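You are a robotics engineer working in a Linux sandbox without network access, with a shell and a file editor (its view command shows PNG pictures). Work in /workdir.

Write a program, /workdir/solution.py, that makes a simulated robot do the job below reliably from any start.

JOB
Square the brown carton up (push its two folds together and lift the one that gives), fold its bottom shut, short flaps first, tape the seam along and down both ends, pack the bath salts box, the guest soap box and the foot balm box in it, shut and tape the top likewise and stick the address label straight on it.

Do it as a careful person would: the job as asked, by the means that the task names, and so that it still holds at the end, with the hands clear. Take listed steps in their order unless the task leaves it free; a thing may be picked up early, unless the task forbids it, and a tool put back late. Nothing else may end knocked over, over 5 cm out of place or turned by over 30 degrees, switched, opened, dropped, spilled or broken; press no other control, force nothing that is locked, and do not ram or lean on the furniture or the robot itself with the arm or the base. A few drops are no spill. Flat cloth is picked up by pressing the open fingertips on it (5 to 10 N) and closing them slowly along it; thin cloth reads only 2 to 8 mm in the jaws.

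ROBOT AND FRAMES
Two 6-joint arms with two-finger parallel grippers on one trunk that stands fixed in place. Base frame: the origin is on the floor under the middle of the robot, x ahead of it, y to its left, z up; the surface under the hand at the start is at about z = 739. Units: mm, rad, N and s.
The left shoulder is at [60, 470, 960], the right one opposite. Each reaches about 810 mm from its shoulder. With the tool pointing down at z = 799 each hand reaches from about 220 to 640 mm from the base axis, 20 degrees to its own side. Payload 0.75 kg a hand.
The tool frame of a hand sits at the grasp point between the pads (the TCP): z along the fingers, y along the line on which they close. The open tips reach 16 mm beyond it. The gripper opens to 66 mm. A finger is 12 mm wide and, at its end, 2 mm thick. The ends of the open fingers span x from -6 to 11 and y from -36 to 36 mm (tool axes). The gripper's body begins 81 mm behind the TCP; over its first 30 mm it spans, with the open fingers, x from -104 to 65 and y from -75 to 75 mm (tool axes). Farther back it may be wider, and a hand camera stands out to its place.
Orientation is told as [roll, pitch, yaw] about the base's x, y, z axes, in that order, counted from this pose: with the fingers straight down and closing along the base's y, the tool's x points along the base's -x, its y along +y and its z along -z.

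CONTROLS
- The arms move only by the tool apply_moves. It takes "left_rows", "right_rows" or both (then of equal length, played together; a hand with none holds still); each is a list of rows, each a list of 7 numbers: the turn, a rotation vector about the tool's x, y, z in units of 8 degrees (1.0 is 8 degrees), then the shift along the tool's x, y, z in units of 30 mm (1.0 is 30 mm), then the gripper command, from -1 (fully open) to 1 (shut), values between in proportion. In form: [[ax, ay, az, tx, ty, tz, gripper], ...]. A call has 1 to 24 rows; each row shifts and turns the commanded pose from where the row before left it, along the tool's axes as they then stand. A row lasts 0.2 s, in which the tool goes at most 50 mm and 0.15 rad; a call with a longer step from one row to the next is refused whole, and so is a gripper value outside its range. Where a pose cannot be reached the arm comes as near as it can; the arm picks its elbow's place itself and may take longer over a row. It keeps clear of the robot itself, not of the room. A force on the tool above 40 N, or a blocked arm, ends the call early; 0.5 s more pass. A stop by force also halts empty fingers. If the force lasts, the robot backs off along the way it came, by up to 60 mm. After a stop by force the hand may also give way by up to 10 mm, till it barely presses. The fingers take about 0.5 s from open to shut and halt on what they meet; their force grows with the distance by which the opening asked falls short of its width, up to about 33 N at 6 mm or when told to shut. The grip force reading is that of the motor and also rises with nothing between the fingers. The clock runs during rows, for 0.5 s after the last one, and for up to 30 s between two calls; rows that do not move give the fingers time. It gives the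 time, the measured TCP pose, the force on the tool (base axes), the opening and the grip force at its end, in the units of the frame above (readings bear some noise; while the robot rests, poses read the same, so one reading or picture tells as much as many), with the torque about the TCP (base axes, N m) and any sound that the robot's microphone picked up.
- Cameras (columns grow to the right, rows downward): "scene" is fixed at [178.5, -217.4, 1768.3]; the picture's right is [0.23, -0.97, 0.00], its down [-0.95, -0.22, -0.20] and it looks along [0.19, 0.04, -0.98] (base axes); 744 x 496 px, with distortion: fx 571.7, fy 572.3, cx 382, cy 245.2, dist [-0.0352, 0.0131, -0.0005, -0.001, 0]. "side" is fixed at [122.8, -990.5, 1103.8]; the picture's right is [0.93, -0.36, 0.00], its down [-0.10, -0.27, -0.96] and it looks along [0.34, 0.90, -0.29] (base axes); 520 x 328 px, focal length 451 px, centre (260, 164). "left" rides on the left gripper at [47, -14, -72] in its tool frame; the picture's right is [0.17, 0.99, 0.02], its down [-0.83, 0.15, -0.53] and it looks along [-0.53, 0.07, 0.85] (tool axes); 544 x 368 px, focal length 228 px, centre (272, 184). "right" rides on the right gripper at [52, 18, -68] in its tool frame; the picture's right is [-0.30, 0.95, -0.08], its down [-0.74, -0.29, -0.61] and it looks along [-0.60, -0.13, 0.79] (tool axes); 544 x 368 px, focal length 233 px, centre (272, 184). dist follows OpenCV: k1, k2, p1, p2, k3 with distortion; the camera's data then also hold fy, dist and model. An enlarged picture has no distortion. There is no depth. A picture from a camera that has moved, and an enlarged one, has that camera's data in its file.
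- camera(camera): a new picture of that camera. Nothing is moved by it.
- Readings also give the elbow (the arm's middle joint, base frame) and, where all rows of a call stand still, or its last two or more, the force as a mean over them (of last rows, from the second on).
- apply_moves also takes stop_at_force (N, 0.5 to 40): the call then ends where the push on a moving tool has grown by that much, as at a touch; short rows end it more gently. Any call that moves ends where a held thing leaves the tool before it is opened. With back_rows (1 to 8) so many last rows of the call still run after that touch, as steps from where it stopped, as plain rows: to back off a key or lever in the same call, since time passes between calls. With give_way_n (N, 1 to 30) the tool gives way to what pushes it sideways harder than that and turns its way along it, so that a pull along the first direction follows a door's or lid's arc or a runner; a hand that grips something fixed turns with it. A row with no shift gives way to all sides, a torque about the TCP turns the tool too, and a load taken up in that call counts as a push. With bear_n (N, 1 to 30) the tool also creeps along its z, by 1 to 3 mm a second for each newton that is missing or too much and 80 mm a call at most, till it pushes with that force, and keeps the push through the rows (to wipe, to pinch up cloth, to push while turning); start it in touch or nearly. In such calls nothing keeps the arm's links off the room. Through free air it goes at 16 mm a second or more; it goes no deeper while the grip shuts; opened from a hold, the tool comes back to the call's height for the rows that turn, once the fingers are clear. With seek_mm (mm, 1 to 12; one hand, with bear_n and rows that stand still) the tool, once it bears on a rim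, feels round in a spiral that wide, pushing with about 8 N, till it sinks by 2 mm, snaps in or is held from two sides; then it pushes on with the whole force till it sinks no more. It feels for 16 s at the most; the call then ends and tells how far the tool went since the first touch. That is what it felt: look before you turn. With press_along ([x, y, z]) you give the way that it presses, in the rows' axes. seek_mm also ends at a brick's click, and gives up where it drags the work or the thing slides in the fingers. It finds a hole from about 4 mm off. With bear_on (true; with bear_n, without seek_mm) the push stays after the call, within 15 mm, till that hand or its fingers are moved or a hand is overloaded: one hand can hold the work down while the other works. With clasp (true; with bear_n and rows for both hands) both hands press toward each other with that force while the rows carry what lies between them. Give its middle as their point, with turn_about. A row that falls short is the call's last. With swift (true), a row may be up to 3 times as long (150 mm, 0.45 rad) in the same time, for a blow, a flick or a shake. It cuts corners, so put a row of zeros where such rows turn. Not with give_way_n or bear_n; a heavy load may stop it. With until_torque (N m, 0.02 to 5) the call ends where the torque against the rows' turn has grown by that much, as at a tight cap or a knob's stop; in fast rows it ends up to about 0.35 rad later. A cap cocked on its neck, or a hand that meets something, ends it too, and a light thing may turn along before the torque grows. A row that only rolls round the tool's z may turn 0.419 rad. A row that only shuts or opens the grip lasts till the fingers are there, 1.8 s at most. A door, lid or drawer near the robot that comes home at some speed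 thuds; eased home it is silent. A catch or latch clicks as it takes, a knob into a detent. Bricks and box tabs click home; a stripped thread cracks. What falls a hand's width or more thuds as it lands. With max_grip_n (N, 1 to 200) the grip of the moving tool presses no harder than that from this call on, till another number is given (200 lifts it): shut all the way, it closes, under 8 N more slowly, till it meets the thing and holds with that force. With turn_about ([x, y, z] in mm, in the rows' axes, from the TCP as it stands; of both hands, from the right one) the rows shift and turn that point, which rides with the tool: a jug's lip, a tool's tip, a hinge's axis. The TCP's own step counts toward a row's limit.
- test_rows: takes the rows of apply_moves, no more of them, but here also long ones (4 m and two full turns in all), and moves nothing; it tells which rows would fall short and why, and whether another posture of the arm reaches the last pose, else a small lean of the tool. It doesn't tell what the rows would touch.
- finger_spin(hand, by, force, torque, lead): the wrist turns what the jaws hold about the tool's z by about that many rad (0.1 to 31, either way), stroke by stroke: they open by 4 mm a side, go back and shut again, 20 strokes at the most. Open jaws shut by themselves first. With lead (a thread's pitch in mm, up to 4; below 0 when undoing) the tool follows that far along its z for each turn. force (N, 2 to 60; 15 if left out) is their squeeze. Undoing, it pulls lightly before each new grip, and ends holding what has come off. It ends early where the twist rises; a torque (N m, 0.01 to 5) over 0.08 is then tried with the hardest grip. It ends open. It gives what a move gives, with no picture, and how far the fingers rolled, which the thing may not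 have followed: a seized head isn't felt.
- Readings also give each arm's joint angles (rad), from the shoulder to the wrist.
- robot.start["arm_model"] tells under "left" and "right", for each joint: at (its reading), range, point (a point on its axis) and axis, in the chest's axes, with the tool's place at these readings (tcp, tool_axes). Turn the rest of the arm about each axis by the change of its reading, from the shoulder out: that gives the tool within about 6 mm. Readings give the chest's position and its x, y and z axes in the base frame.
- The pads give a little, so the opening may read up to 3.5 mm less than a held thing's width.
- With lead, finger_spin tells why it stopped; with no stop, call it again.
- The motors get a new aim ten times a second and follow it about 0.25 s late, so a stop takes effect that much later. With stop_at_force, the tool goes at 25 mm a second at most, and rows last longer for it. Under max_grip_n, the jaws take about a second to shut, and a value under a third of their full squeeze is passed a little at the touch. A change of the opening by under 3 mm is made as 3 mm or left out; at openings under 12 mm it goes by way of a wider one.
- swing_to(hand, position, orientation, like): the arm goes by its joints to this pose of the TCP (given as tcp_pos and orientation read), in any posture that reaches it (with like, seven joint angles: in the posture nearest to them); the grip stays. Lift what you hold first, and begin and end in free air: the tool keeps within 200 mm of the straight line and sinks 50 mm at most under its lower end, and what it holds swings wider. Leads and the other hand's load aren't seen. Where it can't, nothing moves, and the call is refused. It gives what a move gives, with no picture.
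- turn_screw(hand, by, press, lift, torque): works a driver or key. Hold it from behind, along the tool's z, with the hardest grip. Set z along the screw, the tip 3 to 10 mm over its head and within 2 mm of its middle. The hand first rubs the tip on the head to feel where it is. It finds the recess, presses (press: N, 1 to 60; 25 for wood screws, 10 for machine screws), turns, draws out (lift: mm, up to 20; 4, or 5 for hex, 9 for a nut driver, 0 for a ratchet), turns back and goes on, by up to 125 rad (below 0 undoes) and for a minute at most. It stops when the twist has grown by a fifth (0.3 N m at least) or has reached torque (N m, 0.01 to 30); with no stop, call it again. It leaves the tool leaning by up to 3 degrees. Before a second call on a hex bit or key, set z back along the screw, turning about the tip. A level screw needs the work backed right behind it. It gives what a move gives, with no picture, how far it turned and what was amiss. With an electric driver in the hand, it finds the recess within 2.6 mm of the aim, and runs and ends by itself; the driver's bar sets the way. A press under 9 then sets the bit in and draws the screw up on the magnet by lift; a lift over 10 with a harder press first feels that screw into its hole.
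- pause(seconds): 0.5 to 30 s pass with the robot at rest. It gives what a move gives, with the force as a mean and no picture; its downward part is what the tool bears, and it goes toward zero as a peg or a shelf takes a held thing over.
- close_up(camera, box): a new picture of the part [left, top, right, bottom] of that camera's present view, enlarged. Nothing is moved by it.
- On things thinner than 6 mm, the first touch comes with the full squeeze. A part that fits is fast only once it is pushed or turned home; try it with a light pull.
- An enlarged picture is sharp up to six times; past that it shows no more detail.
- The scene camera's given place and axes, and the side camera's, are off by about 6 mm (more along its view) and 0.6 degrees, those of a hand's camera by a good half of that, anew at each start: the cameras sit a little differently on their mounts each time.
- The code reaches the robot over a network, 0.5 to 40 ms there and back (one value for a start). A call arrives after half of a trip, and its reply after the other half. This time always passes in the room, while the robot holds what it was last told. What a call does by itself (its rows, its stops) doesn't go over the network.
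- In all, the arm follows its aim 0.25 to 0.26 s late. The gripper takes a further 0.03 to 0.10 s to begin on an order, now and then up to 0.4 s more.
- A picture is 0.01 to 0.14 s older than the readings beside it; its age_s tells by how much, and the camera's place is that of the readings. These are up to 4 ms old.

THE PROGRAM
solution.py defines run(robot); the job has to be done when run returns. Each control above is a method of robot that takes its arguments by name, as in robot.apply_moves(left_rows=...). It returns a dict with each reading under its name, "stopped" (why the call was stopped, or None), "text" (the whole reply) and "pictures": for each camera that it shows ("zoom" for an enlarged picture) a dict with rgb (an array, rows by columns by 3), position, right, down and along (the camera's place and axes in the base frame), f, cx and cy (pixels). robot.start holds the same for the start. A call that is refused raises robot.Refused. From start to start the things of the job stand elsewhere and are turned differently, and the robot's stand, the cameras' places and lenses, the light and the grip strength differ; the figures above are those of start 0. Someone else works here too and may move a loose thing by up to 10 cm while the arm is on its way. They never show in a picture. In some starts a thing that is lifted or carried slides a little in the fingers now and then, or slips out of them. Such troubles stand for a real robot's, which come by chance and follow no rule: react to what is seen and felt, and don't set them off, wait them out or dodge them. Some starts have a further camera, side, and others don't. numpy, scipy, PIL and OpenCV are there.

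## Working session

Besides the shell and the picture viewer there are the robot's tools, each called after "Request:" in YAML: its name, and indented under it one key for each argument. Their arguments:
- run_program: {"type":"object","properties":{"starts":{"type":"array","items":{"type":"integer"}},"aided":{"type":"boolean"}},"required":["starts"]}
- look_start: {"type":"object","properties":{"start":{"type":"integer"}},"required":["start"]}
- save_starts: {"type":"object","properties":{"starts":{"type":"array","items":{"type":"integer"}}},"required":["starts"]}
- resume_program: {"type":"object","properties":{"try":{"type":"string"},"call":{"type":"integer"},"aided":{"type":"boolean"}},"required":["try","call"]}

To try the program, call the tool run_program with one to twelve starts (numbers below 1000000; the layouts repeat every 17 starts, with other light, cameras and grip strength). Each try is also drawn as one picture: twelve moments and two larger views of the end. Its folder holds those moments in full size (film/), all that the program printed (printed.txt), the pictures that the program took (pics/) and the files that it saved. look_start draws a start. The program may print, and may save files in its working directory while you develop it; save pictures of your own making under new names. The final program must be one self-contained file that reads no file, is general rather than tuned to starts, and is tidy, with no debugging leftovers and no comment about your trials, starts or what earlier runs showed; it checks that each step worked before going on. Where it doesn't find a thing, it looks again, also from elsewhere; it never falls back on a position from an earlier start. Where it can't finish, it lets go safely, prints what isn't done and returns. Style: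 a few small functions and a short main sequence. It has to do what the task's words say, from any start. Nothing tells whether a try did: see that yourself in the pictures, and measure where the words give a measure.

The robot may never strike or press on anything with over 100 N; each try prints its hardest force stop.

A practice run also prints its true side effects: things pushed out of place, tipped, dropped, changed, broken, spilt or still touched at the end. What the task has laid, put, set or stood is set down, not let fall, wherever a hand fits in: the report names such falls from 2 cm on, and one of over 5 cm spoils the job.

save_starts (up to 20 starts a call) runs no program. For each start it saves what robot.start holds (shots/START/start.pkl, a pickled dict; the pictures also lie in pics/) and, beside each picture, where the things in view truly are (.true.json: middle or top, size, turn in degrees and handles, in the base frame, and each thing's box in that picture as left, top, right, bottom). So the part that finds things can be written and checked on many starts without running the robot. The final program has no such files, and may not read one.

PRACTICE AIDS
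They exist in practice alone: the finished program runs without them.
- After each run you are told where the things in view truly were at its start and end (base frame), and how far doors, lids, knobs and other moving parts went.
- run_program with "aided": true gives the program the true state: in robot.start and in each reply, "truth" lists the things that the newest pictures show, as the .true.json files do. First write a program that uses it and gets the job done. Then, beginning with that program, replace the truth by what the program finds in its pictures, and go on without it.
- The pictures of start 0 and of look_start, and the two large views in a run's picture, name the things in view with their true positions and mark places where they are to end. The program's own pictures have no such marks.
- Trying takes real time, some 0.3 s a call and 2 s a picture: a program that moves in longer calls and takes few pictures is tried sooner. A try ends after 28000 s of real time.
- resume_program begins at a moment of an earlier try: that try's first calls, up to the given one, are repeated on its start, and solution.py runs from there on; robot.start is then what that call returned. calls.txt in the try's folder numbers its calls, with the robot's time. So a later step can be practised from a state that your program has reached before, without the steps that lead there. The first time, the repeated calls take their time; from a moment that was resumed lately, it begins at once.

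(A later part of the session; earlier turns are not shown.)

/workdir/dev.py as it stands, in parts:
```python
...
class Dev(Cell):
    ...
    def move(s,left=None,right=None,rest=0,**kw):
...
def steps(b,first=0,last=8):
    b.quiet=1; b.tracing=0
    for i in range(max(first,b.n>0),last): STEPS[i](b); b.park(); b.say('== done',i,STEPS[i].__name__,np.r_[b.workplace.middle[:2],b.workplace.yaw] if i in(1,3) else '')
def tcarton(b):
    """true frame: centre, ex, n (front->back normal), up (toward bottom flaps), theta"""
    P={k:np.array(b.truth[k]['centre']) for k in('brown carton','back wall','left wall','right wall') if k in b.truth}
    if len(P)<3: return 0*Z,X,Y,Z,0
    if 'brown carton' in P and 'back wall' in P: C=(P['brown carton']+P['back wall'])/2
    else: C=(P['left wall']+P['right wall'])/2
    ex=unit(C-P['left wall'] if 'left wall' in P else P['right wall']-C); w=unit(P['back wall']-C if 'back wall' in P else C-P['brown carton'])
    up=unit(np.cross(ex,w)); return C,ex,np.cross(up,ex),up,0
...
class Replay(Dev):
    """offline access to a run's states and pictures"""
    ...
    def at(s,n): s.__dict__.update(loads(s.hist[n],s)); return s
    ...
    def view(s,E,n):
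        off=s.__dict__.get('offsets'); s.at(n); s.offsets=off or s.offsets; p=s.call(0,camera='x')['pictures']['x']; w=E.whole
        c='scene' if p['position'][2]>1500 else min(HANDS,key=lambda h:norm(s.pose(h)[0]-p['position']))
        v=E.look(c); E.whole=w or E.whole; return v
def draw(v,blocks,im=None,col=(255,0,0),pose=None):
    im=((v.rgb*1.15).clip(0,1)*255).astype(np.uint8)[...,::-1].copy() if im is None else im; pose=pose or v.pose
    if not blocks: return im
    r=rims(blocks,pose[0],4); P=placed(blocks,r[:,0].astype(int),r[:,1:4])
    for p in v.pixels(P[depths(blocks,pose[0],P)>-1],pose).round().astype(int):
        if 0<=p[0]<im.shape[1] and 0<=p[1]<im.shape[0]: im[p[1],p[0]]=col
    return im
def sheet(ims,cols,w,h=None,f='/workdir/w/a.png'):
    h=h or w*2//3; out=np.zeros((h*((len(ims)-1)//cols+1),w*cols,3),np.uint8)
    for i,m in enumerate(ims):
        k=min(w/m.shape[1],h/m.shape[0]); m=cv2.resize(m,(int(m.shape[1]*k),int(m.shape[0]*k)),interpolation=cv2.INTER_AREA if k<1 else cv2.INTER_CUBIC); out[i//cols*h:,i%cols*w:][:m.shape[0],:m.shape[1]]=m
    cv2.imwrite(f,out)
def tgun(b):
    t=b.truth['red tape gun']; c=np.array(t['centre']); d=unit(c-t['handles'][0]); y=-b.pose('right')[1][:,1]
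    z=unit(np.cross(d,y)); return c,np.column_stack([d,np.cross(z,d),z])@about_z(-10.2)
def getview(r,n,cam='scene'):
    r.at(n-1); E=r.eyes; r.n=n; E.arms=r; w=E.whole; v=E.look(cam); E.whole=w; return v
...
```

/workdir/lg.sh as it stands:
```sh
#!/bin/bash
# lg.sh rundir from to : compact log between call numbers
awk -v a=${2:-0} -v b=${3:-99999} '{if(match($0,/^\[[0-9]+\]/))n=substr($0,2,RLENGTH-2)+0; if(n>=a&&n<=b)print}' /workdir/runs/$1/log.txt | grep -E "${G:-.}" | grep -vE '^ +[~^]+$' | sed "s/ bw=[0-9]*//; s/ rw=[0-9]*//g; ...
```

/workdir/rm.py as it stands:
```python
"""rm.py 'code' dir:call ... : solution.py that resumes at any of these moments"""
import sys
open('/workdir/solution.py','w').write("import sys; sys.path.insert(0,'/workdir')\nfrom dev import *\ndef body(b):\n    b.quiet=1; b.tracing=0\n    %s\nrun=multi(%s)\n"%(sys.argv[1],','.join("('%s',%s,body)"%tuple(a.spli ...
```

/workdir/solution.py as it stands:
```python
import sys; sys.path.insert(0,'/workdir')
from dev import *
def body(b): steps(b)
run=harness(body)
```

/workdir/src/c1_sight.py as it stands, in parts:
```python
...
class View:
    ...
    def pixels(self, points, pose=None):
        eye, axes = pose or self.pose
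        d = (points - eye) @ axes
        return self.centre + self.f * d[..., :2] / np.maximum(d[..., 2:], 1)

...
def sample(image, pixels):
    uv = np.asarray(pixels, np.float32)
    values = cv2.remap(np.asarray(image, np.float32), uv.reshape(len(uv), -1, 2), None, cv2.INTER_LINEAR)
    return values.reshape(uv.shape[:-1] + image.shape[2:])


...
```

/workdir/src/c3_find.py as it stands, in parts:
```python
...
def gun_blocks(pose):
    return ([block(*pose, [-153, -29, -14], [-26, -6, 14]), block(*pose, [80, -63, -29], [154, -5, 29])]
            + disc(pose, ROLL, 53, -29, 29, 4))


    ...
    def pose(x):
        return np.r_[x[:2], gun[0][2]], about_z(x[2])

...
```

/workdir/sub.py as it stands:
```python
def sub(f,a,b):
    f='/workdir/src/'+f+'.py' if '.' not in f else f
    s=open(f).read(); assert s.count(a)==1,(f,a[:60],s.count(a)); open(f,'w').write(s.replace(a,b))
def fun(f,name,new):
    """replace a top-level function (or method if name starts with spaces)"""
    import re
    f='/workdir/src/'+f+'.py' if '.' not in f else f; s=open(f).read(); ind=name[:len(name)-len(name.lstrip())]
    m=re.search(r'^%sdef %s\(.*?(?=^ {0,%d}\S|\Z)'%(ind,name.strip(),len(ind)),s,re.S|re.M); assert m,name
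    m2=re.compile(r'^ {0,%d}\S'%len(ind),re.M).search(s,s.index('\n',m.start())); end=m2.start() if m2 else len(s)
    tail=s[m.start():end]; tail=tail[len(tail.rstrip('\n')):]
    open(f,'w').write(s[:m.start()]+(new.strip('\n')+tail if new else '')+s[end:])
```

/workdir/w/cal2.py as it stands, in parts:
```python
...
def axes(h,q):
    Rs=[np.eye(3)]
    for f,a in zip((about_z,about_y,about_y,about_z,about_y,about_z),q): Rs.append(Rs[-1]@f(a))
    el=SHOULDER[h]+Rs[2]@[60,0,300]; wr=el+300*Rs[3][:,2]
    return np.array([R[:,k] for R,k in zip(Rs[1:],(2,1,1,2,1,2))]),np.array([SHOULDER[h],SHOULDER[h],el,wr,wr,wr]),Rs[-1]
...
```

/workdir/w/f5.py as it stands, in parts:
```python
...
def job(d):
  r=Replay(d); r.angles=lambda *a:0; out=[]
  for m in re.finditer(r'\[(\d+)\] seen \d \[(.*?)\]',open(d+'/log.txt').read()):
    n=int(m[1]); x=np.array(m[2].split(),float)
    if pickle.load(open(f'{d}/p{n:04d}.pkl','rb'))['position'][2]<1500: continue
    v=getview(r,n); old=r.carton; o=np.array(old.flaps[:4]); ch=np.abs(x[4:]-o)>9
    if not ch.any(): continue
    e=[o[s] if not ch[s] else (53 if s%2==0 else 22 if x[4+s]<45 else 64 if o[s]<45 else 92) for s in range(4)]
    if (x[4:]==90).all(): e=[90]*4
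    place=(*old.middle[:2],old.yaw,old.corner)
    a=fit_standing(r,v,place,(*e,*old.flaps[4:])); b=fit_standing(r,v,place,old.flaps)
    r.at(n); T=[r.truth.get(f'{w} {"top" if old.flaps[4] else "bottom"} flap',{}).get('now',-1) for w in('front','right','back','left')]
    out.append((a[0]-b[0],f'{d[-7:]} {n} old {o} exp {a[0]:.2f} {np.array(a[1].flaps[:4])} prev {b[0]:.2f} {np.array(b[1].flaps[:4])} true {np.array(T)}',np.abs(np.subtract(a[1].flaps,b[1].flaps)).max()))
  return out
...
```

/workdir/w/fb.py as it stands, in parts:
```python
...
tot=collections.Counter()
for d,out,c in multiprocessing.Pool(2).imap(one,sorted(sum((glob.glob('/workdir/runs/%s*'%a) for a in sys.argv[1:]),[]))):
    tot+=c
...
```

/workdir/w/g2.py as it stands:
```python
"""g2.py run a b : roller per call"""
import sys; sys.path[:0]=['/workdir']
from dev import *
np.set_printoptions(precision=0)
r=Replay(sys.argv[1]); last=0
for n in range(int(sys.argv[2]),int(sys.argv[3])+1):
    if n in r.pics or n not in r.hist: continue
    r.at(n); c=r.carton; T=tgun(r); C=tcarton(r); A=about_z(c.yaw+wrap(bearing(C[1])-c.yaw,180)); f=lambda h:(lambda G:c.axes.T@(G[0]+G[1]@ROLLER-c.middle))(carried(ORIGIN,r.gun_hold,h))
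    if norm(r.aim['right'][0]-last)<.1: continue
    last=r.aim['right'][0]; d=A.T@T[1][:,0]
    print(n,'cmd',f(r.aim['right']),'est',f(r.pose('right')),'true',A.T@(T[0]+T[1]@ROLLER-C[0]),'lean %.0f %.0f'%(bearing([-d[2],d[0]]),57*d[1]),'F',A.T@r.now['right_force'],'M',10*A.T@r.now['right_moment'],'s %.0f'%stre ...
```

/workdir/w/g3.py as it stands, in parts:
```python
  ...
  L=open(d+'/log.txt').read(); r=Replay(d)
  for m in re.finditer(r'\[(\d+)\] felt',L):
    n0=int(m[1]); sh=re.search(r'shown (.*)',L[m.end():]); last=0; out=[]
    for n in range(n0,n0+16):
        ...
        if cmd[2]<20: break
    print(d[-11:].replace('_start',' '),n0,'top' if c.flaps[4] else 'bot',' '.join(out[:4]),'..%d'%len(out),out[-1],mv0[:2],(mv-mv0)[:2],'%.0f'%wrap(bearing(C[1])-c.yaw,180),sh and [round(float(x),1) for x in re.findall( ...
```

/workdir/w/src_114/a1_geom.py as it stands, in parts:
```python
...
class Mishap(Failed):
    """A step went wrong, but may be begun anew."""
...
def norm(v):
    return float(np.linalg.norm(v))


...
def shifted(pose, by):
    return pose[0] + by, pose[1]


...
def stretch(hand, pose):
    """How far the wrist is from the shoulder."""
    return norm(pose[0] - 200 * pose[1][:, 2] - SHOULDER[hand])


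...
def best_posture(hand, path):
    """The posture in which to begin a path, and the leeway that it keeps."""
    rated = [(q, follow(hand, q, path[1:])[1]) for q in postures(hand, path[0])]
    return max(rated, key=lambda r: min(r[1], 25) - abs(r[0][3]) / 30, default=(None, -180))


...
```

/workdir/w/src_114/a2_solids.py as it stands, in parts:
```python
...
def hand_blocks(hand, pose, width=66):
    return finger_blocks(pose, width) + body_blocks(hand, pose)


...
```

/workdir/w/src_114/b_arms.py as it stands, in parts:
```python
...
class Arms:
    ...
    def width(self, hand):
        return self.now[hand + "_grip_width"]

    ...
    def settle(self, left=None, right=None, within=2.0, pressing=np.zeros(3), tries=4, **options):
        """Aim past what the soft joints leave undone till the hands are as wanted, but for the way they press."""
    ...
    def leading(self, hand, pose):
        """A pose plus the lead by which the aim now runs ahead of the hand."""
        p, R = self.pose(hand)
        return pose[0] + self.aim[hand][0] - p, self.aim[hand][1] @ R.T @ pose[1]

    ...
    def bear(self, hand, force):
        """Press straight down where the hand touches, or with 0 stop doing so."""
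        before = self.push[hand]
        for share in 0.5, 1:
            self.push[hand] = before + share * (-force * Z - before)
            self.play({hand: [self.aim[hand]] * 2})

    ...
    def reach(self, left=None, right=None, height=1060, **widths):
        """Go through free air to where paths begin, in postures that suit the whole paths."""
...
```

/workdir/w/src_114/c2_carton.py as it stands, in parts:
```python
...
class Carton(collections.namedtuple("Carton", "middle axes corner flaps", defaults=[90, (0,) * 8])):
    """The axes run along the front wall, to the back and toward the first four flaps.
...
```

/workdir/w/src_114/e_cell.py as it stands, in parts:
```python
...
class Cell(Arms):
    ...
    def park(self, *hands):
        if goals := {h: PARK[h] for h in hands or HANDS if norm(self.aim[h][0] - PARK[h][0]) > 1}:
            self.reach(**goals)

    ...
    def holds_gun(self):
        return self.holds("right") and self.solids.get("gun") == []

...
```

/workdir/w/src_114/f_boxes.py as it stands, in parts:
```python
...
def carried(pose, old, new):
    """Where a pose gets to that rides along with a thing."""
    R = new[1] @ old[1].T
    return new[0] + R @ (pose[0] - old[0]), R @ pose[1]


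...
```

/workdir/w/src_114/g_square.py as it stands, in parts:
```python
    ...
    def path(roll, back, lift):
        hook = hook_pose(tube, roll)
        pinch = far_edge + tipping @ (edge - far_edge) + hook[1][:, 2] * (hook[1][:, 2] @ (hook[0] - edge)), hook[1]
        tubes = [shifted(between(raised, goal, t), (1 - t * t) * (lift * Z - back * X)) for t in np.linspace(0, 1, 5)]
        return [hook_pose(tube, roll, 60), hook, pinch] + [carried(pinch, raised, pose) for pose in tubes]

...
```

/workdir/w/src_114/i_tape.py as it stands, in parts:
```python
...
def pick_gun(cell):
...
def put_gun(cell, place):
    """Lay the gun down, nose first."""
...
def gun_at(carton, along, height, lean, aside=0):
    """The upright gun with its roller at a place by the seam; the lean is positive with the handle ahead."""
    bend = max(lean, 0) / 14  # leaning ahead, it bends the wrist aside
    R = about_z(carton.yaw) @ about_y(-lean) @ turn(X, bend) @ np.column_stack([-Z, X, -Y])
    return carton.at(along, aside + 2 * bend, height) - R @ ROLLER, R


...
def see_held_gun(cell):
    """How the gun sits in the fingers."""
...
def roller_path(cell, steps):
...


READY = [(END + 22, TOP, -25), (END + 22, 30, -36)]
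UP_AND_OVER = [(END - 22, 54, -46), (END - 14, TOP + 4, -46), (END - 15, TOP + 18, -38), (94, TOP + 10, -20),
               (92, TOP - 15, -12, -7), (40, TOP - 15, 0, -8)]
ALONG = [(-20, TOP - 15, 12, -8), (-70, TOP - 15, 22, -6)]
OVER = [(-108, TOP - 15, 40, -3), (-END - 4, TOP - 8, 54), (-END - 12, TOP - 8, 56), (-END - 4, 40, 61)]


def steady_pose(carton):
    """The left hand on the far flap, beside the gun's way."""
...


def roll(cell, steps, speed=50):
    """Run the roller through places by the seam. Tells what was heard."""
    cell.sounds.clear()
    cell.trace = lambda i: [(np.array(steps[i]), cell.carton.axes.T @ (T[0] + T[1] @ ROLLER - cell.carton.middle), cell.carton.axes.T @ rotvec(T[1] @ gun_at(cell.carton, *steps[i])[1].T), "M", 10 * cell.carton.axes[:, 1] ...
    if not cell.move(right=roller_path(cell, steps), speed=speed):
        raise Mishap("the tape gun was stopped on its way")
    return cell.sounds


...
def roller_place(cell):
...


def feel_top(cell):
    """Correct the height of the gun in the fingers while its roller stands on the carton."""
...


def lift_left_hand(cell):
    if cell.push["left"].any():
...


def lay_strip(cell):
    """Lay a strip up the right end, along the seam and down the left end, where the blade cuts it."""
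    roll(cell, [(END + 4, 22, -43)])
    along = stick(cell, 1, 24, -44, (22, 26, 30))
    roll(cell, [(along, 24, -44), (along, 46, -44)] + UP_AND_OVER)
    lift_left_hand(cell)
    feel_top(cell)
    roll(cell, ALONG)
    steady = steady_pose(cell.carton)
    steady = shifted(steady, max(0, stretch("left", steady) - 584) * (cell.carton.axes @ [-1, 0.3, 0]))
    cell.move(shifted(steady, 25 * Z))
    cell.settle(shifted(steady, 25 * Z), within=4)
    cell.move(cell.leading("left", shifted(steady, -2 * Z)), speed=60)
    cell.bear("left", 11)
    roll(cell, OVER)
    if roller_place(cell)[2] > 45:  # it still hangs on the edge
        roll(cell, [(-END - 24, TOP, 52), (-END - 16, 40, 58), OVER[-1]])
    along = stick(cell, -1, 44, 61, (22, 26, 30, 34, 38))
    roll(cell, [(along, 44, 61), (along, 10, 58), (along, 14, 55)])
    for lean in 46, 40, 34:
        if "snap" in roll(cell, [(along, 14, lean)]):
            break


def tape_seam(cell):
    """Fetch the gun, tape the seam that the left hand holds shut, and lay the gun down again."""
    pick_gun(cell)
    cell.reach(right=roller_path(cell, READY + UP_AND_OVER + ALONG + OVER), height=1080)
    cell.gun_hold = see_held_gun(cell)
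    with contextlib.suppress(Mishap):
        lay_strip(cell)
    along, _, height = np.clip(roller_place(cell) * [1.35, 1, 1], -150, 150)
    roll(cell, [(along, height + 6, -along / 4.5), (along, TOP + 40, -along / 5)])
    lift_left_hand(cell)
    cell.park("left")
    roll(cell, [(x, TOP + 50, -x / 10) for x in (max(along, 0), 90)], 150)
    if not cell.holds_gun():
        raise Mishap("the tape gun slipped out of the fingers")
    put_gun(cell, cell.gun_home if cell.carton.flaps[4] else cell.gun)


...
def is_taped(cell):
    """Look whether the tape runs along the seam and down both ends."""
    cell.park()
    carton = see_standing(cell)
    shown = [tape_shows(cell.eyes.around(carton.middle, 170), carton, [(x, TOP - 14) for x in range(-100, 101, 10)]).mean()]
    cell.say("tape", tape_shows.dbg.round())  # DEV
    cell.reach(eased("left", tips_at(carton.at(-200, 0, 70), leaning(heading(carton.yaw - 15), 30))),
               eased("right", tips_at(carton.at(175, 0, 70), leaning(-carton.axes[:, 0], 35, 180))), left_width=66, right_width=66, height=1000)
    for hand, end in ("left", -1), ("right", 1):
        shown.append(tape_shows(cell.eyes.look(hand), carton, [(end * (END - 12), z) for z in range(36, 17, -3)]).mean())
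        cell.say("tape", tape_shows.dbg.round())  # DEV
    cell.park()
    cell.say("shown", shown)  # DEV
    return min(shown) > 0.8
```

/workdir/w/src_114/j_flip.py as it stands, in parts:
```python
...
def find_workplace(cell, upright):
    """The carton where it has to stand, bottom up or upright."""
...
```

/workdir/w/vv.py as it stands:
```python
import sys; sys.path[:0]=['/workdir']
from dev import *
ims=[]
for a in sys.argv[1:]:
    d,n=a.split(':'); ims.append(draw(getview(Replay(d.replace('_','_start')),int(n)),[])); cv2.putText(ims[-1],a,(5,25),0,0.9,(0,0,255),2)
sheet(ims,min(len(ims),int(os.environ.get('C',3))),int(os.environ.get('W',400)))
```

View /workdir/w/a.png

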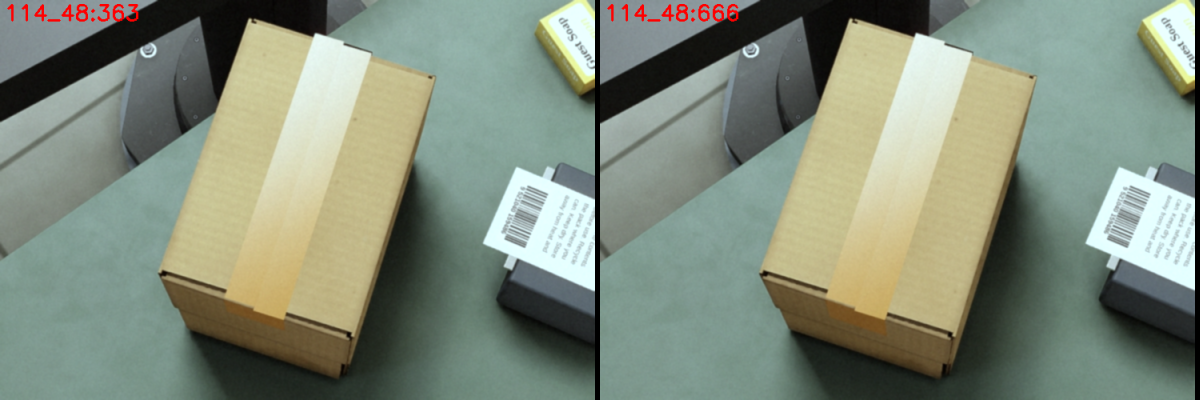

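```bash
cd /workdir; export OMP_NUM_THREADS=1; python3 - <<'E'
from sub import *
fun('i_tape','tape_shows','''
def tape_shows(view, carton, places):
    """For places (along, height) on the tape's way, whether they are of another tint than the card beside them, or gleam."""
    rgb = sample(view.rgb, view.pixels(np.array([[carton.at(x, y, z) for y in (-11, -6, 6, 11, -48, -40, 40, 48)] for x, z in places])))
    tape, card = np.median(rgb[:, :4], axis=1) + 0.01, np.median(rgb[:, 4:], axis=1) + 0.01
    tint, gleam = tape[:, 2] / tape[:, 0] - card[:, 2] / card[:, 0], tape[:, 0] - card[:, 0]
    tape_shows.dbg, tape_shows.gleam = 100 * tint, 100 * gleam  # DEV
    return (np.abs(tint) > 0.08) | (gleam > 0.07)
''')
E
python3 - <<'E'
import sys; sys.path[:0]=['/workdir']
from dev import *
r=Replay('114_start48'); v=getview(r,363); tape_shows(v,r.carton,[(x, TOP - 14) for x in range(-100, 101, 10)]); print(tape_shows.gleam.round())
ims=[]
for d,n in ('22',582),('22',583),('22',649),('22',720),('37',288),('46',291):
    r=Replay('114_start'+d); r.at(n-1); p=pickle.load(open(f'{r.d}/p{n:04d}.pkl','rb')); h=min(HANDS,key=lambda h:norm(r.pose(h)[0]-p['position'])); v=getview(r,n,h); e=1 if h=='right' else -1
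    P=[(e * (END - 12), z) for z in range(48, -8, -6)]; tape_shows(v,r.carton,P); print(d,n,h,tape_shows.dbg.round(),tape_shows.gleam.round())
    im=draw(v,[]); [cv2.circle(im,tuple(v.pixels(r.carton.at(P[0][0],30,z)).astype(int)),2,(255,0,0),-1) for z in (54,36,18,0)]; u,w=v.pixels(r.carton.at(P[0][0],0,25)).astype(int); ims.append(im[max(w-70,0):w+70,max(u-105,0):u+105])
sheet(ims,6,200)
E
for a in "114_start22 539 562" "114_start22 610 630" "114_start37 243 265" "114_start46 248 254"; do echo $a; python3 w/g2.py $a | sed 's/\.//g; s/  */ /g; s/\[ /[/g; s/ C .*//'; done
```

```text
[10.  9.  9.  7.  9.  8.  8.  9.  8.  8.  7.  7.  6.  6.  6.  4.  4.  5.  5.  4.  4.]
22 582 left [ -1.  -2.  -2.  -1.  -1.  -1.  -1. -26. -34. -33.] [-1. -2. -2. -1. -1. -1. -1.  0.  1.  2.]
22 583 right [ 11.  -2.   0. -26. -27. -25. -26. -26. -24. -25.] [ 9. 13.  1.  2.  2.  2.  1.  2.  2.  1.]
22 649 left [-41. -37. -35.  -1.  -1.  -1.  -0. -27. -33. -33.] [-0. -0.  1. -1. -0. -1. -1.  0.  2.  2.]
22 720 right [ 11. -29. -25. -25. -25. -24. -24. -24. -26. -28.] [17. 13.  2.  2.  2.  2.  2.  2.  1.  1.]
37 288 right [  9.   1.   0. -10. -21. -22. -18.  -4.   2.  -1.] [24.  2.  1.  1.  1.  2.  1.  0. -0. -0.]
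46 291 right [ -2.   0.   0. -17. -19. -20. -20. -18. -19. -17.] [-4. -1.  0.  0.  1.  1.  1.  1.  1.  1.]
114_start22 539 562
539 cmd [130 0 22] est [130 -3 19] true [129 -1 12] lean -41 1 F [-7 -6 -3] M [-1 -3 -1] s 511
540 cmd [104 0 24] est [124 -4 19] true [126 -2 8] lean -38 2 F [12 6 -6] M [-0 -6 2] s 496
541 cmd [100 0 24] est [122 -5 19] true [126 -4 8] lean -38 2 F [12 6 -6] M [-0 -6 2] s 494
543 cmd [40 -8 51] est [42 6 71] true [36 -6 63] lean -1 -0 F [4 5 6] M [-2 3 0] s 407
548 cmd [-70 -3 51] est [-63 5 65] true [-57 -12 64] lean 26 -2 F [4 -3 5] M [1 -3 1] s 433
555 cmd [-130 9 40] est [-132 6 36] true [-131 -10 32] lean 61 -1 F [9 -5 -4] M [-1 5 1] s 538
556 cmd [-104 9 44] est [-122 6 40] true [-124 -8 33] lean 58 1 F [-13 7 -6] M [-0 7 -1] s 519
557 cmd [-100 9 44] est [-120 6 39] true [-126 -8 28] lean 56 1 F [-12 6 -6] M [-1 8 -2] s 515
558 cmd [-96 9 44] est [-116 7 39] true [-126 -9 25] lean 55 1 F [-12 6 -6] M [-0 7 -2] s 512
559 cmd [-92 9 44] est [-111 7 38] true [-126 -17 19] lean 53 -1 F [-10 6 -7] M [-0 7 -1] s 509
560 cmd [-88 9 44] est [-109 7 38] true [-127 -17 17] lean 51 -1 F [-12 6 -7] M [-0 8 -1] s 506
561 cmd [-86 8 14] est [-106 7 10] true [-126 -20 -12] lean 45 -3 F [-11 6 -6] M [2 6 -1] s 491
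562 cmd [-86 7 14] est [-107 6 10] true [-131 -22 -8] lean 36 -4 F [-10 6 -6] M [2 6 -0] s 473
114_start22 610 630
610 cmd [130 0 22] est [130 -3 19] true [129 -4 17] lean -42 0 F [-6 -5 -3] M [-0 -3 -1] s 513
611 cmd [104 -0 24] est [124 -4 19] true [126 -6 15] lean -40 1 F [11 6 -7] M [-0 -6 2] s 498
612 cmd [100 0 24] est [122 -4 19] true [126 -5 11] lean -39 2 F [13 7 -6] M [-0 -6 2] s 496
614 cmd [40 -8 51] est [42 3 65] true [38 -7 63] lean -0 -0 F [1 5 1] M [0 0 -0] s 407
619 cmd [-70 -3 51] est [-62 7 66] true [-58 -5 64] lean 26 -0 F [3 -3 5] M [-0 -4 1] s 430
626 cmd [-130 9 40] est [-132 5 36] true [-132 -8 32] lean 61 -0 F [6 -6 -3] M [-1 4 1] s 533
627 cmd [-104 9 44] est [-122 5 39] true [-123 -12 34] lean 59 0 F [-12 6 -6] M [-1 7 -2] s 516
628 cmd [-102 8 14] est [-118 7 11] true [-125 -12 1] lean 51 -1 F [-10 6 -7] M [1 5 -0] s 499
629 cmd [-102 7 14] est [-118 5 12] true [-125 -12 3] lean 42 -1 F [-9 6 -6] M [1 5 0] s 479
630 cmd [-150 4 106] est [-154 4 105] true [-164 -14 98] lean 28 -3 F [-1 1 -8] M [2 2 1] s 511
114_start37 243 265
244 cmd [130 0 22] est [133 -4 19] true [134 -5 22] lean -42 -1 F [-9 -7 -6] M [0 -3 -1] s 566
245 cmd [104 -0 24] est [122 -5 18] true [125 -7 16] lean -40 1 F [14 8 -4] M [-1 -6 0] s 550
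247 cmd [40 -8 51] est [42 -0 61] true [39 -10 63] lean 0 -1 F [3 7 3] M [-2 2 0] s 460
252 cmd [-70 -3 51] est [-60 5 66] true [-57 -8 64] lean 25 -1 F [3 -3 3] M [1 -4 1] s 447
257 cmd [-130 9 40] est [-131 6 37] true [-131 -10 34] lean 60 -1 F [-0 0 -2] M [-1 4 2] s 500
258 cmd [-104 9 44] est [-117 7 37] true [-126 -16 24] lean 55 -1 F [-10 6 -6] M [-0 6 -2] s 482
259 cmd [-100 9 44] est [-113 7 37] true [-126 -15 20] lean 53 -1 F [-9 6 -5] M [-0 6 -2] s 479
260 cmd [-96 9 44] est [-109 7 38] true [-126 -18 17] lean 51 -2 F [-10 5 -6] M [-0 6 -2] s 477
261 cmd [-92 9 44] est [-107 8 37] true [-126 -19 15] lean 51 -3 F [-10 6 -5] M [0 7 -1] s 474
262 cmd [-88 9 44] est [-106 8 36] true [-128 -22 12] lean 49 -3 F [-11 6 -4] M [0 8 -1] s 471
263 cmd [-86 8 14] est [-103 7 5] true [-130 -27 -18] lean 42 -5 F [-10 5 -7] M [3 6 -0] s 458
264 cmd [-86 7 14] est [-104 8 11] true [-133 -26 -8] lean 34 -5 F [-9 6 -3] M [2 4 -1] s 450
265 cmd [-86 6 14] est [-105 7 14] true [-136 -25 -2] lean 28 -5 F [-8 6 -1] M [2 4 -1] s 446
114_start46 248 254
249 cmd [130 -0 22] est [131 -3 21] true [130 1 22] lean -42 -0 F [-8 -6 -5] M [0 -3 -1] s 532
250 cmd [104 0 24] est [122 -3 19] true [125 -0 17] lean -41 1 F [13 7 -5] M [-1 -5 2] s 515
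252 cmd [40 -8 51] est [40 1 64] true [38 4 68] lean -1 1 F [3 5 5] M [-2 3 1] s 447
```

View /workdir/w/a.png

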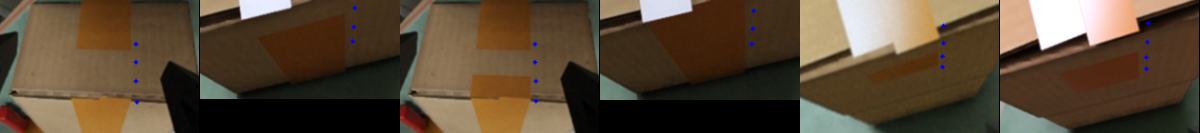

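```bash
cd /workdir; export OMP_NUM_THREADS=1
cat src/j_flip.py; grep -n "def workplace_margins\|def find_workplace\|def plan_workplace" -A42 src/g_square.py
```

```text
# ---------------------------------------------------------------- placing the carton and turning it over

PIVOT, CLASP = -24, 6


def clasp_poses(middle, yaw, angle=0, off=0):
    """Shut fingertips nearly square on both end walls. They roll with the carton, the left ones less, as its weight helps."""
    reach = (LONG / 2 + CARD + 1 + off) * heading(yaw)
    return (tips_at(middle - reach, leaning(heading(yaw - 12), 84, np.interp(angle, [0, 50, 140, 180], [-70, -20, -20, 20]))),
            tips_at(middle + reach, leaning(heading(yaw + 169), 82, 170 - angle)))


def carry(cell, steps):
    """Clasp the carton at the first of some places (middle, yaw, roll), take it through the others and let go."""
    left, right = zip(*(clasp_poses(*step) for step in steps))
    cell.arrive(*clasp_poses(*steps[0], 9))
    cell.move(left[0], right[0], speed=40)
    cell.push = {"left": CLASP * heading(steps[0][1]), "right": -CLASP * heading(steps[0][1])}
    cell.trace = lambda i: [(np.array(T[1:4]) @ (cell.tips("left") - T[0]), np.array(T[1:4]) @ (cell.tips("right") - T[0]), bearing(T[1]), 57 * T[1][2], "roll", bearing([T[3][2], -T[3] @ heading(steps[0][1] + 90)])) for T in [tcarton(cell)]][0]  # DEV
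    cell.move(list(left), list(right), speed=80)
    cell.push = {h: 0 * Z for h in HANDS}
    cell.move(left[-1], right[-1], rest=1)
    cell.move(*clasp_poses(*steps[-1], 9), speed=60)


def clasps(carton):
    """The hands' poses at both ends of a roll."""
    return [pair for angle in (0, 180) for pair in zip(HANDS, clasp_poses(carton.at(0, 0, -PIVOT if carton.flaps[4] else PIVOT), carton.yaw, angle, 9))]


def workplace_margins(cell, carton):
    """The room that both hands have for all that they do at the standing carton."""
    upright, fixed = bool(carton.flaps[4]), cell.obstacles("carton", "gun", *BOXES)
    yield cell.on_table(carton.at(-110, -75, 0)) / 2 + 25 + 15 * upright
    yield cell.on_table(carton.at(110, -75, 0))
    yield gap(carton.blocks(), cell.obstacles("carton", *BOXES) + gun_blocks(cell.gun_home)) - 25
    yield -138 - carton.middle[1] if upright else 595 - stretch("right", tips_at(carton.at(-25, 77, 110), DOWN))
    for hand, pose in clasps(carton)[:2 + 2 * upright]:
        yield min(gap(hand_blocks(hand, pose, 0), fixed) + 8 - 12 * upright, 3 * best_posture(hand, [pose])[1] + 3)
    for name in STOWAGE if upright else ():
        yield 3 * best_posture("right", stowing_path(carton, name, np.array(BOXES[name][1]) / 2))[1]
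    yield 595 - stretch("left", steady_pose(carton))
    for step in (END + 4, 22, -44), UP_AND_OVER[1], OVER[-1], (-END, 0, 58):
        pose = carried(USUAL_HOLD, ORIGIN, gun_at(carton, *step))
        yield 570 - stretch("right", pose)
        yield gap(hand_blocks("right", pose), fixed) - 10


def find_workplace(cell, upright):
    """The carton where it has to stand, bottom up or upright."""
    wanted = (403, -165, -48) if upright else (403, -175, -48)
    places = sorted(itertools.product(range(365, 461, 10), range(-235, -119, 10), range(-62, -41, 2)),
                    key=lambda place: norm(np.subtract(place, wanted) * [1, 1, 4]))
    return best((standing(cell, *place, 90, (0,) * 4 + (90 * upright,) * 4) for place in places),
                lambda carton: workplace_margins(cell, carton), 12, "stand the carton")


def working_room(carton):
    return [block(*carton[:2], [-240, -105, -130], [170, 105, 130])] + [b for hand, pose in clasps(carton) for b in hand_blocks(hand, pose, 0)]


def shifting_steps(old, new):
    """From above the carton to its upper half, and with it to a new place; an upright one slides."""
    height, lift, roll = (-PIVOT, 0, 180) if old.flaps[4] else (25, 15, 0)
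    return [(old.at(0, 0, 130), old.yaw, roll, 18)] + [(carton.at(0, 0, height + up), carton.yaw, roll)
                                                       for carton, up in ((old, 0), (old, lift), (new, lift), (new, -2))]


def reach_clasp(cell, steps):
    cell.reach(*map(list, zip(*(clasp_poses(*step) for step in steps))), left_width=0, right_width=0)


def in_place(cell, slack=1):
    return norm(cell.carton.middle - cell.workplace.middle) < 22 * slack and abs(cell.carton.yaw - cell.workplace.yaw) < 4.5 * slack


def keep_in_place(cell, *expected):
    """Look at the standing carton with the hands away, and bring it back if it has strayed from the workplace."""
    goal = cell.workplace
    for _ in range(4):
        cell.park()
        carton = see_standing(cell, *expected)
        if in_place(cell):
            return carton
        clear_boxes(cell, working_room(carton))
        clear_gun(cell, working_room(carton))
        steps = shifting_steps(carton, goal)
        reach_clasp(cell, steps)
        carry(cell, steps[1:])
        cell.move(*clasp_poses(*shifting_steps(goal, carton)[0]))
        cell.carton = goal._replace(flaps=carton.flaps)
    raise Failed("the carton would not stay in its place")


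def turn_over(cell):
    """Carry the carton to the workplace by its upper half, take it again lower down and roll it over."""
    new = cell.workplace = find_workplace(cell, upright=True)
    clear_boxes(cell, working_room(new))
    clear_gun(cell, working_room(cell.carton) + working_room(new))
    cell.park()
    moved = standing(cell, *new.middle[:2], new.yaw)
    across = shifting_steps(see_standing(cell), moved)
    over = ([(moved.at(0, 0, PIVOT), new.yaw, 0)] + [(moved.at(0, 0, PIVOT + 55), new.yaw, angle) for angle in np.linspace(0, 180, 7)]
            + [(new.at(0, 0, -PIVOT), new.yaw, 180)])
    reach_clasp(cell, across + over)
    carry(cell, across[1:])
    carry(cell, over)
    cell.move(*clasp_poses(new.at(0, 0, 190), new.yaw, 180, 24))
    cell.carton = new
```

```bash
cd /workdir; export OMP_NUM_THREADS=1; cat > w/t2.py <<'E'
import sys; sys.path[:0]=['/workdir']
from dev import *
import multiprocessing
np.set_printoptions(precision=0)
cells=pickle.load(open('/workdir/w/cells.pkl','rb'))
def one(k):
    c=cells[k]; c.gun_home=c.gun; return [find_workplace(c,u) for u in (0,1)]
if not os.path.exists('w/wp.pkl') or len(sys.argv)>1: pickle.dump([[tuple(x) for x in w] for w in multiprocessing.Pool(2).map(one,range(17))],open('w/wp.pkl','wb'))
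WP=[[Carton(*x) for x in w] for w in pickle.load(open('w/wp.pkl','rb'))]
if __name__=='__main__':
  seen=set()
  for k,w in enumerate(WP):
    for c in w:
        key=(*c.middle[:2].round(),round(c.yaw),c.flaps[4])
        if key in seen: continue
        seen.add(key); P=lambda s:carried(USUAL_HOLD,ORIGIN,gun_at(c,*s)); out=[]
        for lean in 61,72,82:
            p=[P(s) for s in READY+UP_AND_OVER+ALONG+OVER+[(-END+6,44,lean),(-END+6,10,lean)]]
            out.append('%d r%d t%d l%d'%(max(stretch('right',x) for x in p[-2:]),best_posture('right',p)[1],gap(hand_blocks('right',p[-1],22),TRUNK),gap(gun_blocks(gun_at(c,-END,10,lean)),hand_blocks('left',steady_pose(c),0))))
        print(k,np.array(key),'R',round(stretch('right',P((END+4,22,-44)))),round(stretch('right',P((END-6,54,-46)))),'L',round(stretch('right',P(OVER[-1]))),' | '.join(out))
E
python3 w/t2.py new
```

```text
0 [ 405. -175.  -48.    0.] R 548 553 L 526 519 r35 t120 l25 | 527 r26 t76 l24 | 533 r18 t36 l23
0 [ 415. -165.  -50.   90.] R 528 530 L 533 526 r22 t46 l25 | 543 r14 t2 l24 | 560 r5 t-38 l23
1 [ 415. -165.  -52.   90.] R 514 517 L 545 537 r21 t39 l25 | 556 r11 t-4 l24 | 574 r0 t-45 l23
4 [ 395. -175.  -54.   90.] R 486 489 L 549 541 r22 t48 l25 | 559 r11 t4 l24 | 577 r1 t-36 l23
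5 [ 405. -185.  -50.    0.] R 537 542 L 527 520 r34 t115 l25 | 529 r25 t71 l24 | 536 r17 t31 l23
6 [ 405. -175.  -54.    0.] R 515 521 L 564 556 r27 t127 l25 | 566 r18 t83 l24 | 572 r10 t43 l23
8 [ 415. -175.  -52.    0.] R 534 539 L 550 543 r30 t120 l25 | 552 r21 t76 l24 | 558 r13 t36 l23
9 [ 405. -165.  -52.   90.] R 506 508 L 546 538 r22 t47 l25 | 556 r11 t3 l24 | 574 r1 t-37 l23
10 [ 405. -175.  -50.    0.] R 534 539 L 536 529 r32 t111 l25 | 539 r23 t67 l24 | 546 r15 t27 l23
11 [ 405. -165.  -54.   90.] R 492 494 L 557 549 r19 t37 l25 | 569 r7 t-6 l24 | 588 r-3 t-47 l23
15 [ 395. -175.  -52.    0.] R 513 518 L 548 541 r29 t111 l25 | 552 r20 t67 l24 | 560 r12 t27 l23
15 [ 395. -175.  -56.   90.] R 472 474 L 559 551 r18 t37 l25 | 572 r6 t-6 l24 | 591 r-4 t-47 l23
```

```bash
cd /workdir; export OMP_NUM_THREADS=1
python3 - <<'E'
from sub import *
fun('i_tape','lay_strip','''
def tape_up_and_along(cell):
    """Begin a strip on the right end wall, pressing ever harder till the tape is heard to take, and draw it along the seam."""
    roll(cell, [(END + 4, 18, -43)])
    for overlap in 22, 26, 30:
        if "rip" in roll(cell, [(END - overlap, 18, -44)]):
            break
    roll(cell, [(END - overlap - 6, 20, -44), (END - overlap - 6, 56, -45)] + UP_AND_OVER)
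    lift_left_hand(cell)
    feel_top(cell)
    roll(cell, ALONG)


def steady_carton(cell):
    steady = steady_pose(cell.carton)
    steady = shifted(steady, max(0, stretch("left", steady) - 584) * (cell.carton.axes @ [-1, 0.3, 0]))
    cell.move(shifted(steady, 25 * Z))
    cell.settle(shifted(steady, 25 * Z), within=4)
    cell.move(cell.leading("left", shifted(steady, -2 * Z)), speed=60)
    cell.bear("left", 11)


def tape_down_and_cut(cell):
    """Take the strip down the left end wall, and tip the gun till its blade cuts."""
    roll(cell, OVER)
    if roller_place(cell)[2] > 45:  # it still hangs on the edge
        roll(cell, [(-END - 24, TOP, 52), (-END - 16, 40, 58), OVER[-1]])
    roll(cell, DOWNWARD)
    for lean in 46, 40, 34:
        if "snap" in roll(cell, [(DOWNWARD[-1][0], 14, lean)]):
            break


def withdraw_gun(cell):
    along, _, height = np.clip(roller_place(cell) * [1.35, 1, 1], -150, 150)
    roll(cell, [(along, height + 6, -along / 4.5), (along, TOP + 40, -along / 5)])
    lift_left_hand(cell)
    cell.park("left")
    roll(cell, [(x, TOP + 50, -x / 10) for x in (max(along, 0), 90)], 150)
    if not cell.holds_gun():
        raise Mishap("the tape gun slipped out of the fingers")
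    put_gun(cell, cell.gun_home if cell.carton.flaps[4] else cell.gun)
''')
fun('i_tape','stick','')
fun('i_tape','tape_seam','''
def tape_seam(cell):
    """Fetch the gun, tape the seam that the left hand holds shut, and lay the gun down again."""
    pick_gun(cell)
    cell.reach(right=roller_path(cell, READY + UP_AND_OVER + ALONG + OVER), height=1080)
    cell.gun_hold = see_held_gun(cell)
    with contextlib.suppress(Mishap):
        tape_up_and_along(cell)
        steady_carton(cell)
        tape_down_and_cut(cell)
    withdraw_gun(cell)
''')
sub('i_tape','UP_AND_OVER = [(END - 22, 54, -46), (END - 14, TOP + 4, -46), (END - 15, TOP + 18, -38)','UP_AND_OVER = [(END - 24, 63, -46), (END - 16, TOP + 6, -46), (END - 15, TOP + 18, -38)')
sub('i_tape','''(-END - 4, 40, 61)]
''','''(-END - 4, 40, 61)]
DOWNWARD = [(-END - 2, 56, 66, 4), (-END + 16, 56, 66, 4), (-END + 26, 48, 66, 5), (-END + 30, 36, 66, 6), (-END + 32, 24, 65, 7), (-END + 34, 12, 63, 8)]
''')
sub('i_tape','range(36, 17, -3)','(48, 43, 30, 24, 12, 6)')
sub('i_tape','"M", 10 * cell.carton.axes[:, 1] @ cell.now["right_moment"])','"M", 10 * cell.carton.axes[:, 1] @ cell.now["right_moment"], steps[i][0] - roller_place(cell)[0])')
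sub('i_tape','T[0] + T[1] @ ROLLER - cell.carton.middle), cell.carton.axes.T @ rotvec','T[0] + T[1] @ ROLLER - tcarton(cell)[0]), cell.carton.axes.T @ rotvec')
E
python3 rm.py 'b.tracing=1; tape_down_and_cut(b); b.tracing=0; withdraw_gun(b); is_taped(b)' 114_start37:256 114_start22:554
```

```text
(no output)
```

Request:
resume_program:
  try: "114_start37"
  call: 256
  aided: true

```text
start 37: the program ran to its end; ended at 584 s after 33 calls; force stops 0; side effects: none; picture: runs/115_start37/film.png
truly, at the start (base frame, mm): brown carton middle [444.0, -147.0, 742.0], turned -68.0 degrees; bath salts box middle [385.0, 63.0, 761.0], turned -149.0 degrees; brown carton inside top [402.0, -164.0, 819.0], turned -68.0 degrees; guest soap box middle [384.0, 227.0, 756.0], turned -3.0 degrees; foot balm box middle [259.0, 169.0, 759.0], turned -47.0 degrees; address label middle [525.0, 125.0, 815.0], turned -76.0 degrees; brown carton left bottom flap middle [352.0, -146.0, 749.0], turned to 0.0 degrees (shut 90.0, open 0.0); brown carton front bottom flap middle [361.0, -180.0, 742.0], turned to 0.0 degrees (shut 90.0, open 0.0); brown carton left wall middle [431.0, -115.0, 749.0], turned to 2.0 degrees (shut 90.0, open 0.0); brown carton back bottom flap middle [417.0, -319.0, 751.0], turned to 0.0 degrees (shut 90.0, open 0.0); brown carton left top flap middle [509.0, -83.0, 749.0], turned to 0.0 degrees (shut 90.0, open 0.0); brown carton front top flap middle [526.0, -114.0, 742.0], turned to 0.0 degrees (shut 90.0, open 0.0); brown carton back wall middle [499.0, -286.0, 751.0], turned to 178.0 degrees (shut 90.0, open 0.0); brown carton right bottom flap middle [433.0, -351.0, 745.0], turned to -0.0 degrees (shut 90.0, open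 0.0); brown carton right wall middle [512.0, -319.0, 745.0], turned to 2.0 degrees (shut 90.0, open 0.0); label feeder middle [550.0, 131.0, 778.0], turned -76.0 degrees
truly, at the end (base frame, mm): brown carton middle [353.0, -225.0, 867.0], turned -44.0 degrees; bath salts box middle [379.0, 325.0, 761.0], turned -179.0 degrees; brown carton inside top [406.0, -169.0, 911.0], turned -44.0 degrees; guest soap box middle [384.0, 227.0, 756.0], turned -3.0 degrees; foot balm box middle [259.0, 169.0, 759.0], turned -47.0 degrees; address label middle [525.0, 125.0, 815.0], turned -76.0 degrees
truly, parts that move: brown carton left bottom flap turns from 90 (shut) to 0 (open) degrees: 0 at the start, -1.2 to 149.4 on the way, 90.1 at the end; brown carton front bottom flap turns from 90 (shut) to 0 (open) degrees: 0 at the start, -0.1 to 90.3 on the way, 90.3 at the end; brown carton left wall turns from 90 (shut) to 0 (open) degrees: 2 at the start, 2 to 135 on the way, 87.4 at the end; brown carton back bottom flap turns from 90 (shut) to 0 (open) degrees: 0 at the start, -3.6 to 90.3 on the way, 90.3 at the end; brown carton left top flap turns from 90 (shut) to 0 (open) degrees: 0 at the start, 0 to 0 on the way, -0 at the end; brown carton front top flap turns from 90 (shut) to 0 (open) degrees: 0 at the start, -0.6 to 3.3 on the way, 0.8 at the end; brown carton back wall turns from 90 (shut) to 0 (open) degrees: 178 at the start, 45 to 178 on the way, 92.6 at the end; brown carton right bottom flap turns from 90 (shut) to 0 (open) degrees: -0 at the start, -0 to 150.5 on the way, 90 at the end
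```

```bash
cd /workdir; ./lg.sh $(ls runs | tail -1)
```

```text
[257] rip
[257] [-108 51 40 -3] [-94 -9 62] [-2 -4 -1] M -4 -9 btf=2
[258] rip
[258] [-129 58 54] [-132 -12 49] [-1 1 -4] M 4 2 btf=2
[259] [-137 58 56] [-140 -10 49] [-1 1 -4] M 4 1 btf=2
[260] [-129 40 61] [-130 -8 33] [-0 1 -4] M 4 1 btf=2
[261] [-127 56 66 4] [-127 -4 48] [-0 0 -4] M 4 1 btf=2
[262] [-109 56 66 4] [-124 -8 40] [-0 4 -5] M 5 11 btf=2
[263] [-99 48 66 5] [-126 -15 20] [-1 8 -6] M 5 12 btf=2
[264] [-95 36 66 6] [-125 -19 7] [-1 9 -8] M 6 13 btf=2
[265] [-93 24 65 7] [-127 -17 -8] [-1 10 -7] M 5 14 btf=2
[266] [-91 12 63 8] [-126 -18 -18] [-2 10 -8] M 6 15 btf=2
[267] snap
[267] [-91 14 46] [-133 -27 -8] [-4 11 -7] M 4 13 btf=2
[284] seen [407 -174 -44 88 90 90 90 90] [73] [408 -171 867]
[285] tape [-42 -39 -40 -41 -40 -41 -42 -41 -41 -42 -42 -42 -43 -43 -42 -43 -44 -43 -44 -43 -44]
[287] tape [1 2 1 1 0 0]
[288] tape [9 4 -12 -24 -15 1]
[289] shown [np.float64(1) np.float64(0) np.float64(0666666666666666)]
[289] END t 583 real 117
```

```bash
cd /workdir; export OMP_NUM_THREADS=1; cat > w/g4.py <<'E'
"""g4.py runs : grip geometry and force at the left wall"""
import sys; sys.path[:0]=['/workdir']
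from dev import *
np.set_printoptions(precision=0)
for d in sorted(sum((glob.glob('/workdir/runs/%s*'%a) for a in sys.argv[1:]),[])):
  L=open(d+'/log.txt').read(); r=Replay(d)
  for m in re.finditer(r'\[(\d+)\] felt',L):
    n0=int(m[1]); sh=re.search(r'shown (.*)',L[m.end():]); last=0; out=[]
    for n in range(n0,n0+18):
        if n in r.pics or n not in r.hist: continue
        r.at(n); c=r.carton; T=tgun(r); f=lambda h:(lambda G:c.axes.T@(G[0]+G[1]@ROLLER-c.middle))(carried(ORIGIN,r.gun_hold,h))
        if norm(r.aim['right'][0]-last)<.1: continue
        last=r.aim['right'][0]; cmd=f(r.aim['right'])
        if cmd[2]>45: continue
        P=r.pose('right')
        if not out: out.append('%s d%.0f f%.0f'%(T[1].T@(P[0]-T[0]),np.degrees(np.arcsin(T[1][:,0]@P[1][:,2])),r.now['right_finger_force']))
        out.append('%.0f/%.1f%s'%(cmd[0]-f(P)[0],r.width('right'),'*'*bool(re.search(r'\[%d\].*rip'%n,L))))
        if cmd[2]<20: break
    print(d[-11:].replace('_start',' '),n0,'top' if c.flaps[4] else 'bot',' '.join(out[:3]+out[3:][-2:]).replace('. ',' ').replace('.]',']'),sh and [round(float(x),1) for x in re.findall(r'\(([\d.]+)\)',sh[1])][1])
E
python3 w/g4.py 114
```

```text
114 22 251 bot [-57 -14  -9] d43 f25 3/21.8* 18/22.3 21/23.6* 21/23.8 1.0
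114 22 547 top [-61 -14 -10] d43 f24 3/21.8* 19/22.0 22/23.2 20/23.6 0.0
114 22 618 top [-55 -14 -10] d44 f26 2/22.0* 19/22.0* 17/22.3 0.3
114 22 684 top [-59 -14 -10] d45 f24 2/21.8* 19/22.0 21/23.6 20/23.6 0.3
114 22 756 top [-61 -15  -7] d47 f25 2/21.8* 19/22.1 23/22.9* 22/23.2* 1.0
114 34 276 bot [-57 -15  -4] d48 f24 1/21.8* 17/22.6 22/23.4* 18/23.8* 1.0
114 34 594 top [-56 -15  -5] d47 f23 -0/21.8* 16/22.6 21/23.4* 21/23.4* 1.0
114 35 276 bot [-59 -18  -7] d40 f32 2/21.8* 21/21.8 24/21.8* 21/22.1* 1.0
114 35 688 top [-58 -18  -6] d40 f32 2/21.8* 20/21.8 23/21.8* 22/22.0* 1.0
114 37 251 bot [-51 -16 -14] d44 f21 2/21.8* 14/22.7 18/23.8 17/24.1 0.0
114 37 322 bot [-54 -16 -13] d44 f21 0/21.8* 12/22.7* 10/22.7 1.0
114 37 393 bot [-50 -16 -12] d48 f21 0/21.8 1/21.8 1/21.8 2/21.8 1.0
114 38 268 bot [-52 -18 -14] d47 f33 3/21.8* 21/22.3* 19/22.6 1.0
114 38 553 top [-52 -19 -11] d48 f32 1/21.7* 21/21.8 24/22.0* 22/22.2* 1.0
114 40 257 bot [-57 -20 -13] d43 f31 3/21.8* 20/22.0 22/22.1* 20/22.3* 1.0
114 40 568 top [-59 -20  -7] d49 f32 0/21.8* 20/22.0 23/22.0* 21/22.1* 1.0
114 41 266 bot [-47 -17 -15] d48 f27 1/21.9* 18/22.3 21/22.8* 17/23.0 1.0
114 46 256 bot [-48 -15 -14] d47 f33 2/21.8* 19/22.0* 18/22.0* 1.0
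114 46 326 bot [-47 -15 -15] d42 f32 3/21.8* 13/22.0 17/22.0* 17/22.0 1.0
114 46 627 top [-50 -15 -15] d46 f32 2/21.8* 16/22.0 23/22.0* 21/22.3* 1.0
114 47 263 bot [-53 -16 -14] d46 f33 3/21.8* 18/21.8 23/22.0* 20/22.4* 1.0
114 47 546 top [-53 -16 -15] d45 f33 2/21.8* 18/21.8 21/21.8* 21/22.0* 1.0
114 48 330 bot [-49 -13  -9] d47 f25 2/21.8* 17/22.4 22/23.7* 22/23.7 1.0
114 48 403 bot [-51 -14  -9] d47 f24 3/21.8* 18/22.4 22/23.7* 21/24.0 1.0
114 48 476 bot [-54 -13 -10] d46 f25 3/21.8* 16/22.7 22/23.7* 22/23.7 1.0
114 48 553 bot [-53 -13  -9] d47 f25 4/21.8* 17/22.4 23/23.4* 20/24.0 1.0
114 48 630 bot [-51 -13 -10] d50 f25 3/21.8 17/22.4 24/23.0 22/24.0 1.0
114 49 297 bot [-54 -18  -5] d43 f32 2/21.8* 21/22.0* 20/22.0* 1.0
114 49 615 top [-53 -18  -6] d46 f32 2/21.8* 19/22.3* 18/22.3* 1.0
```

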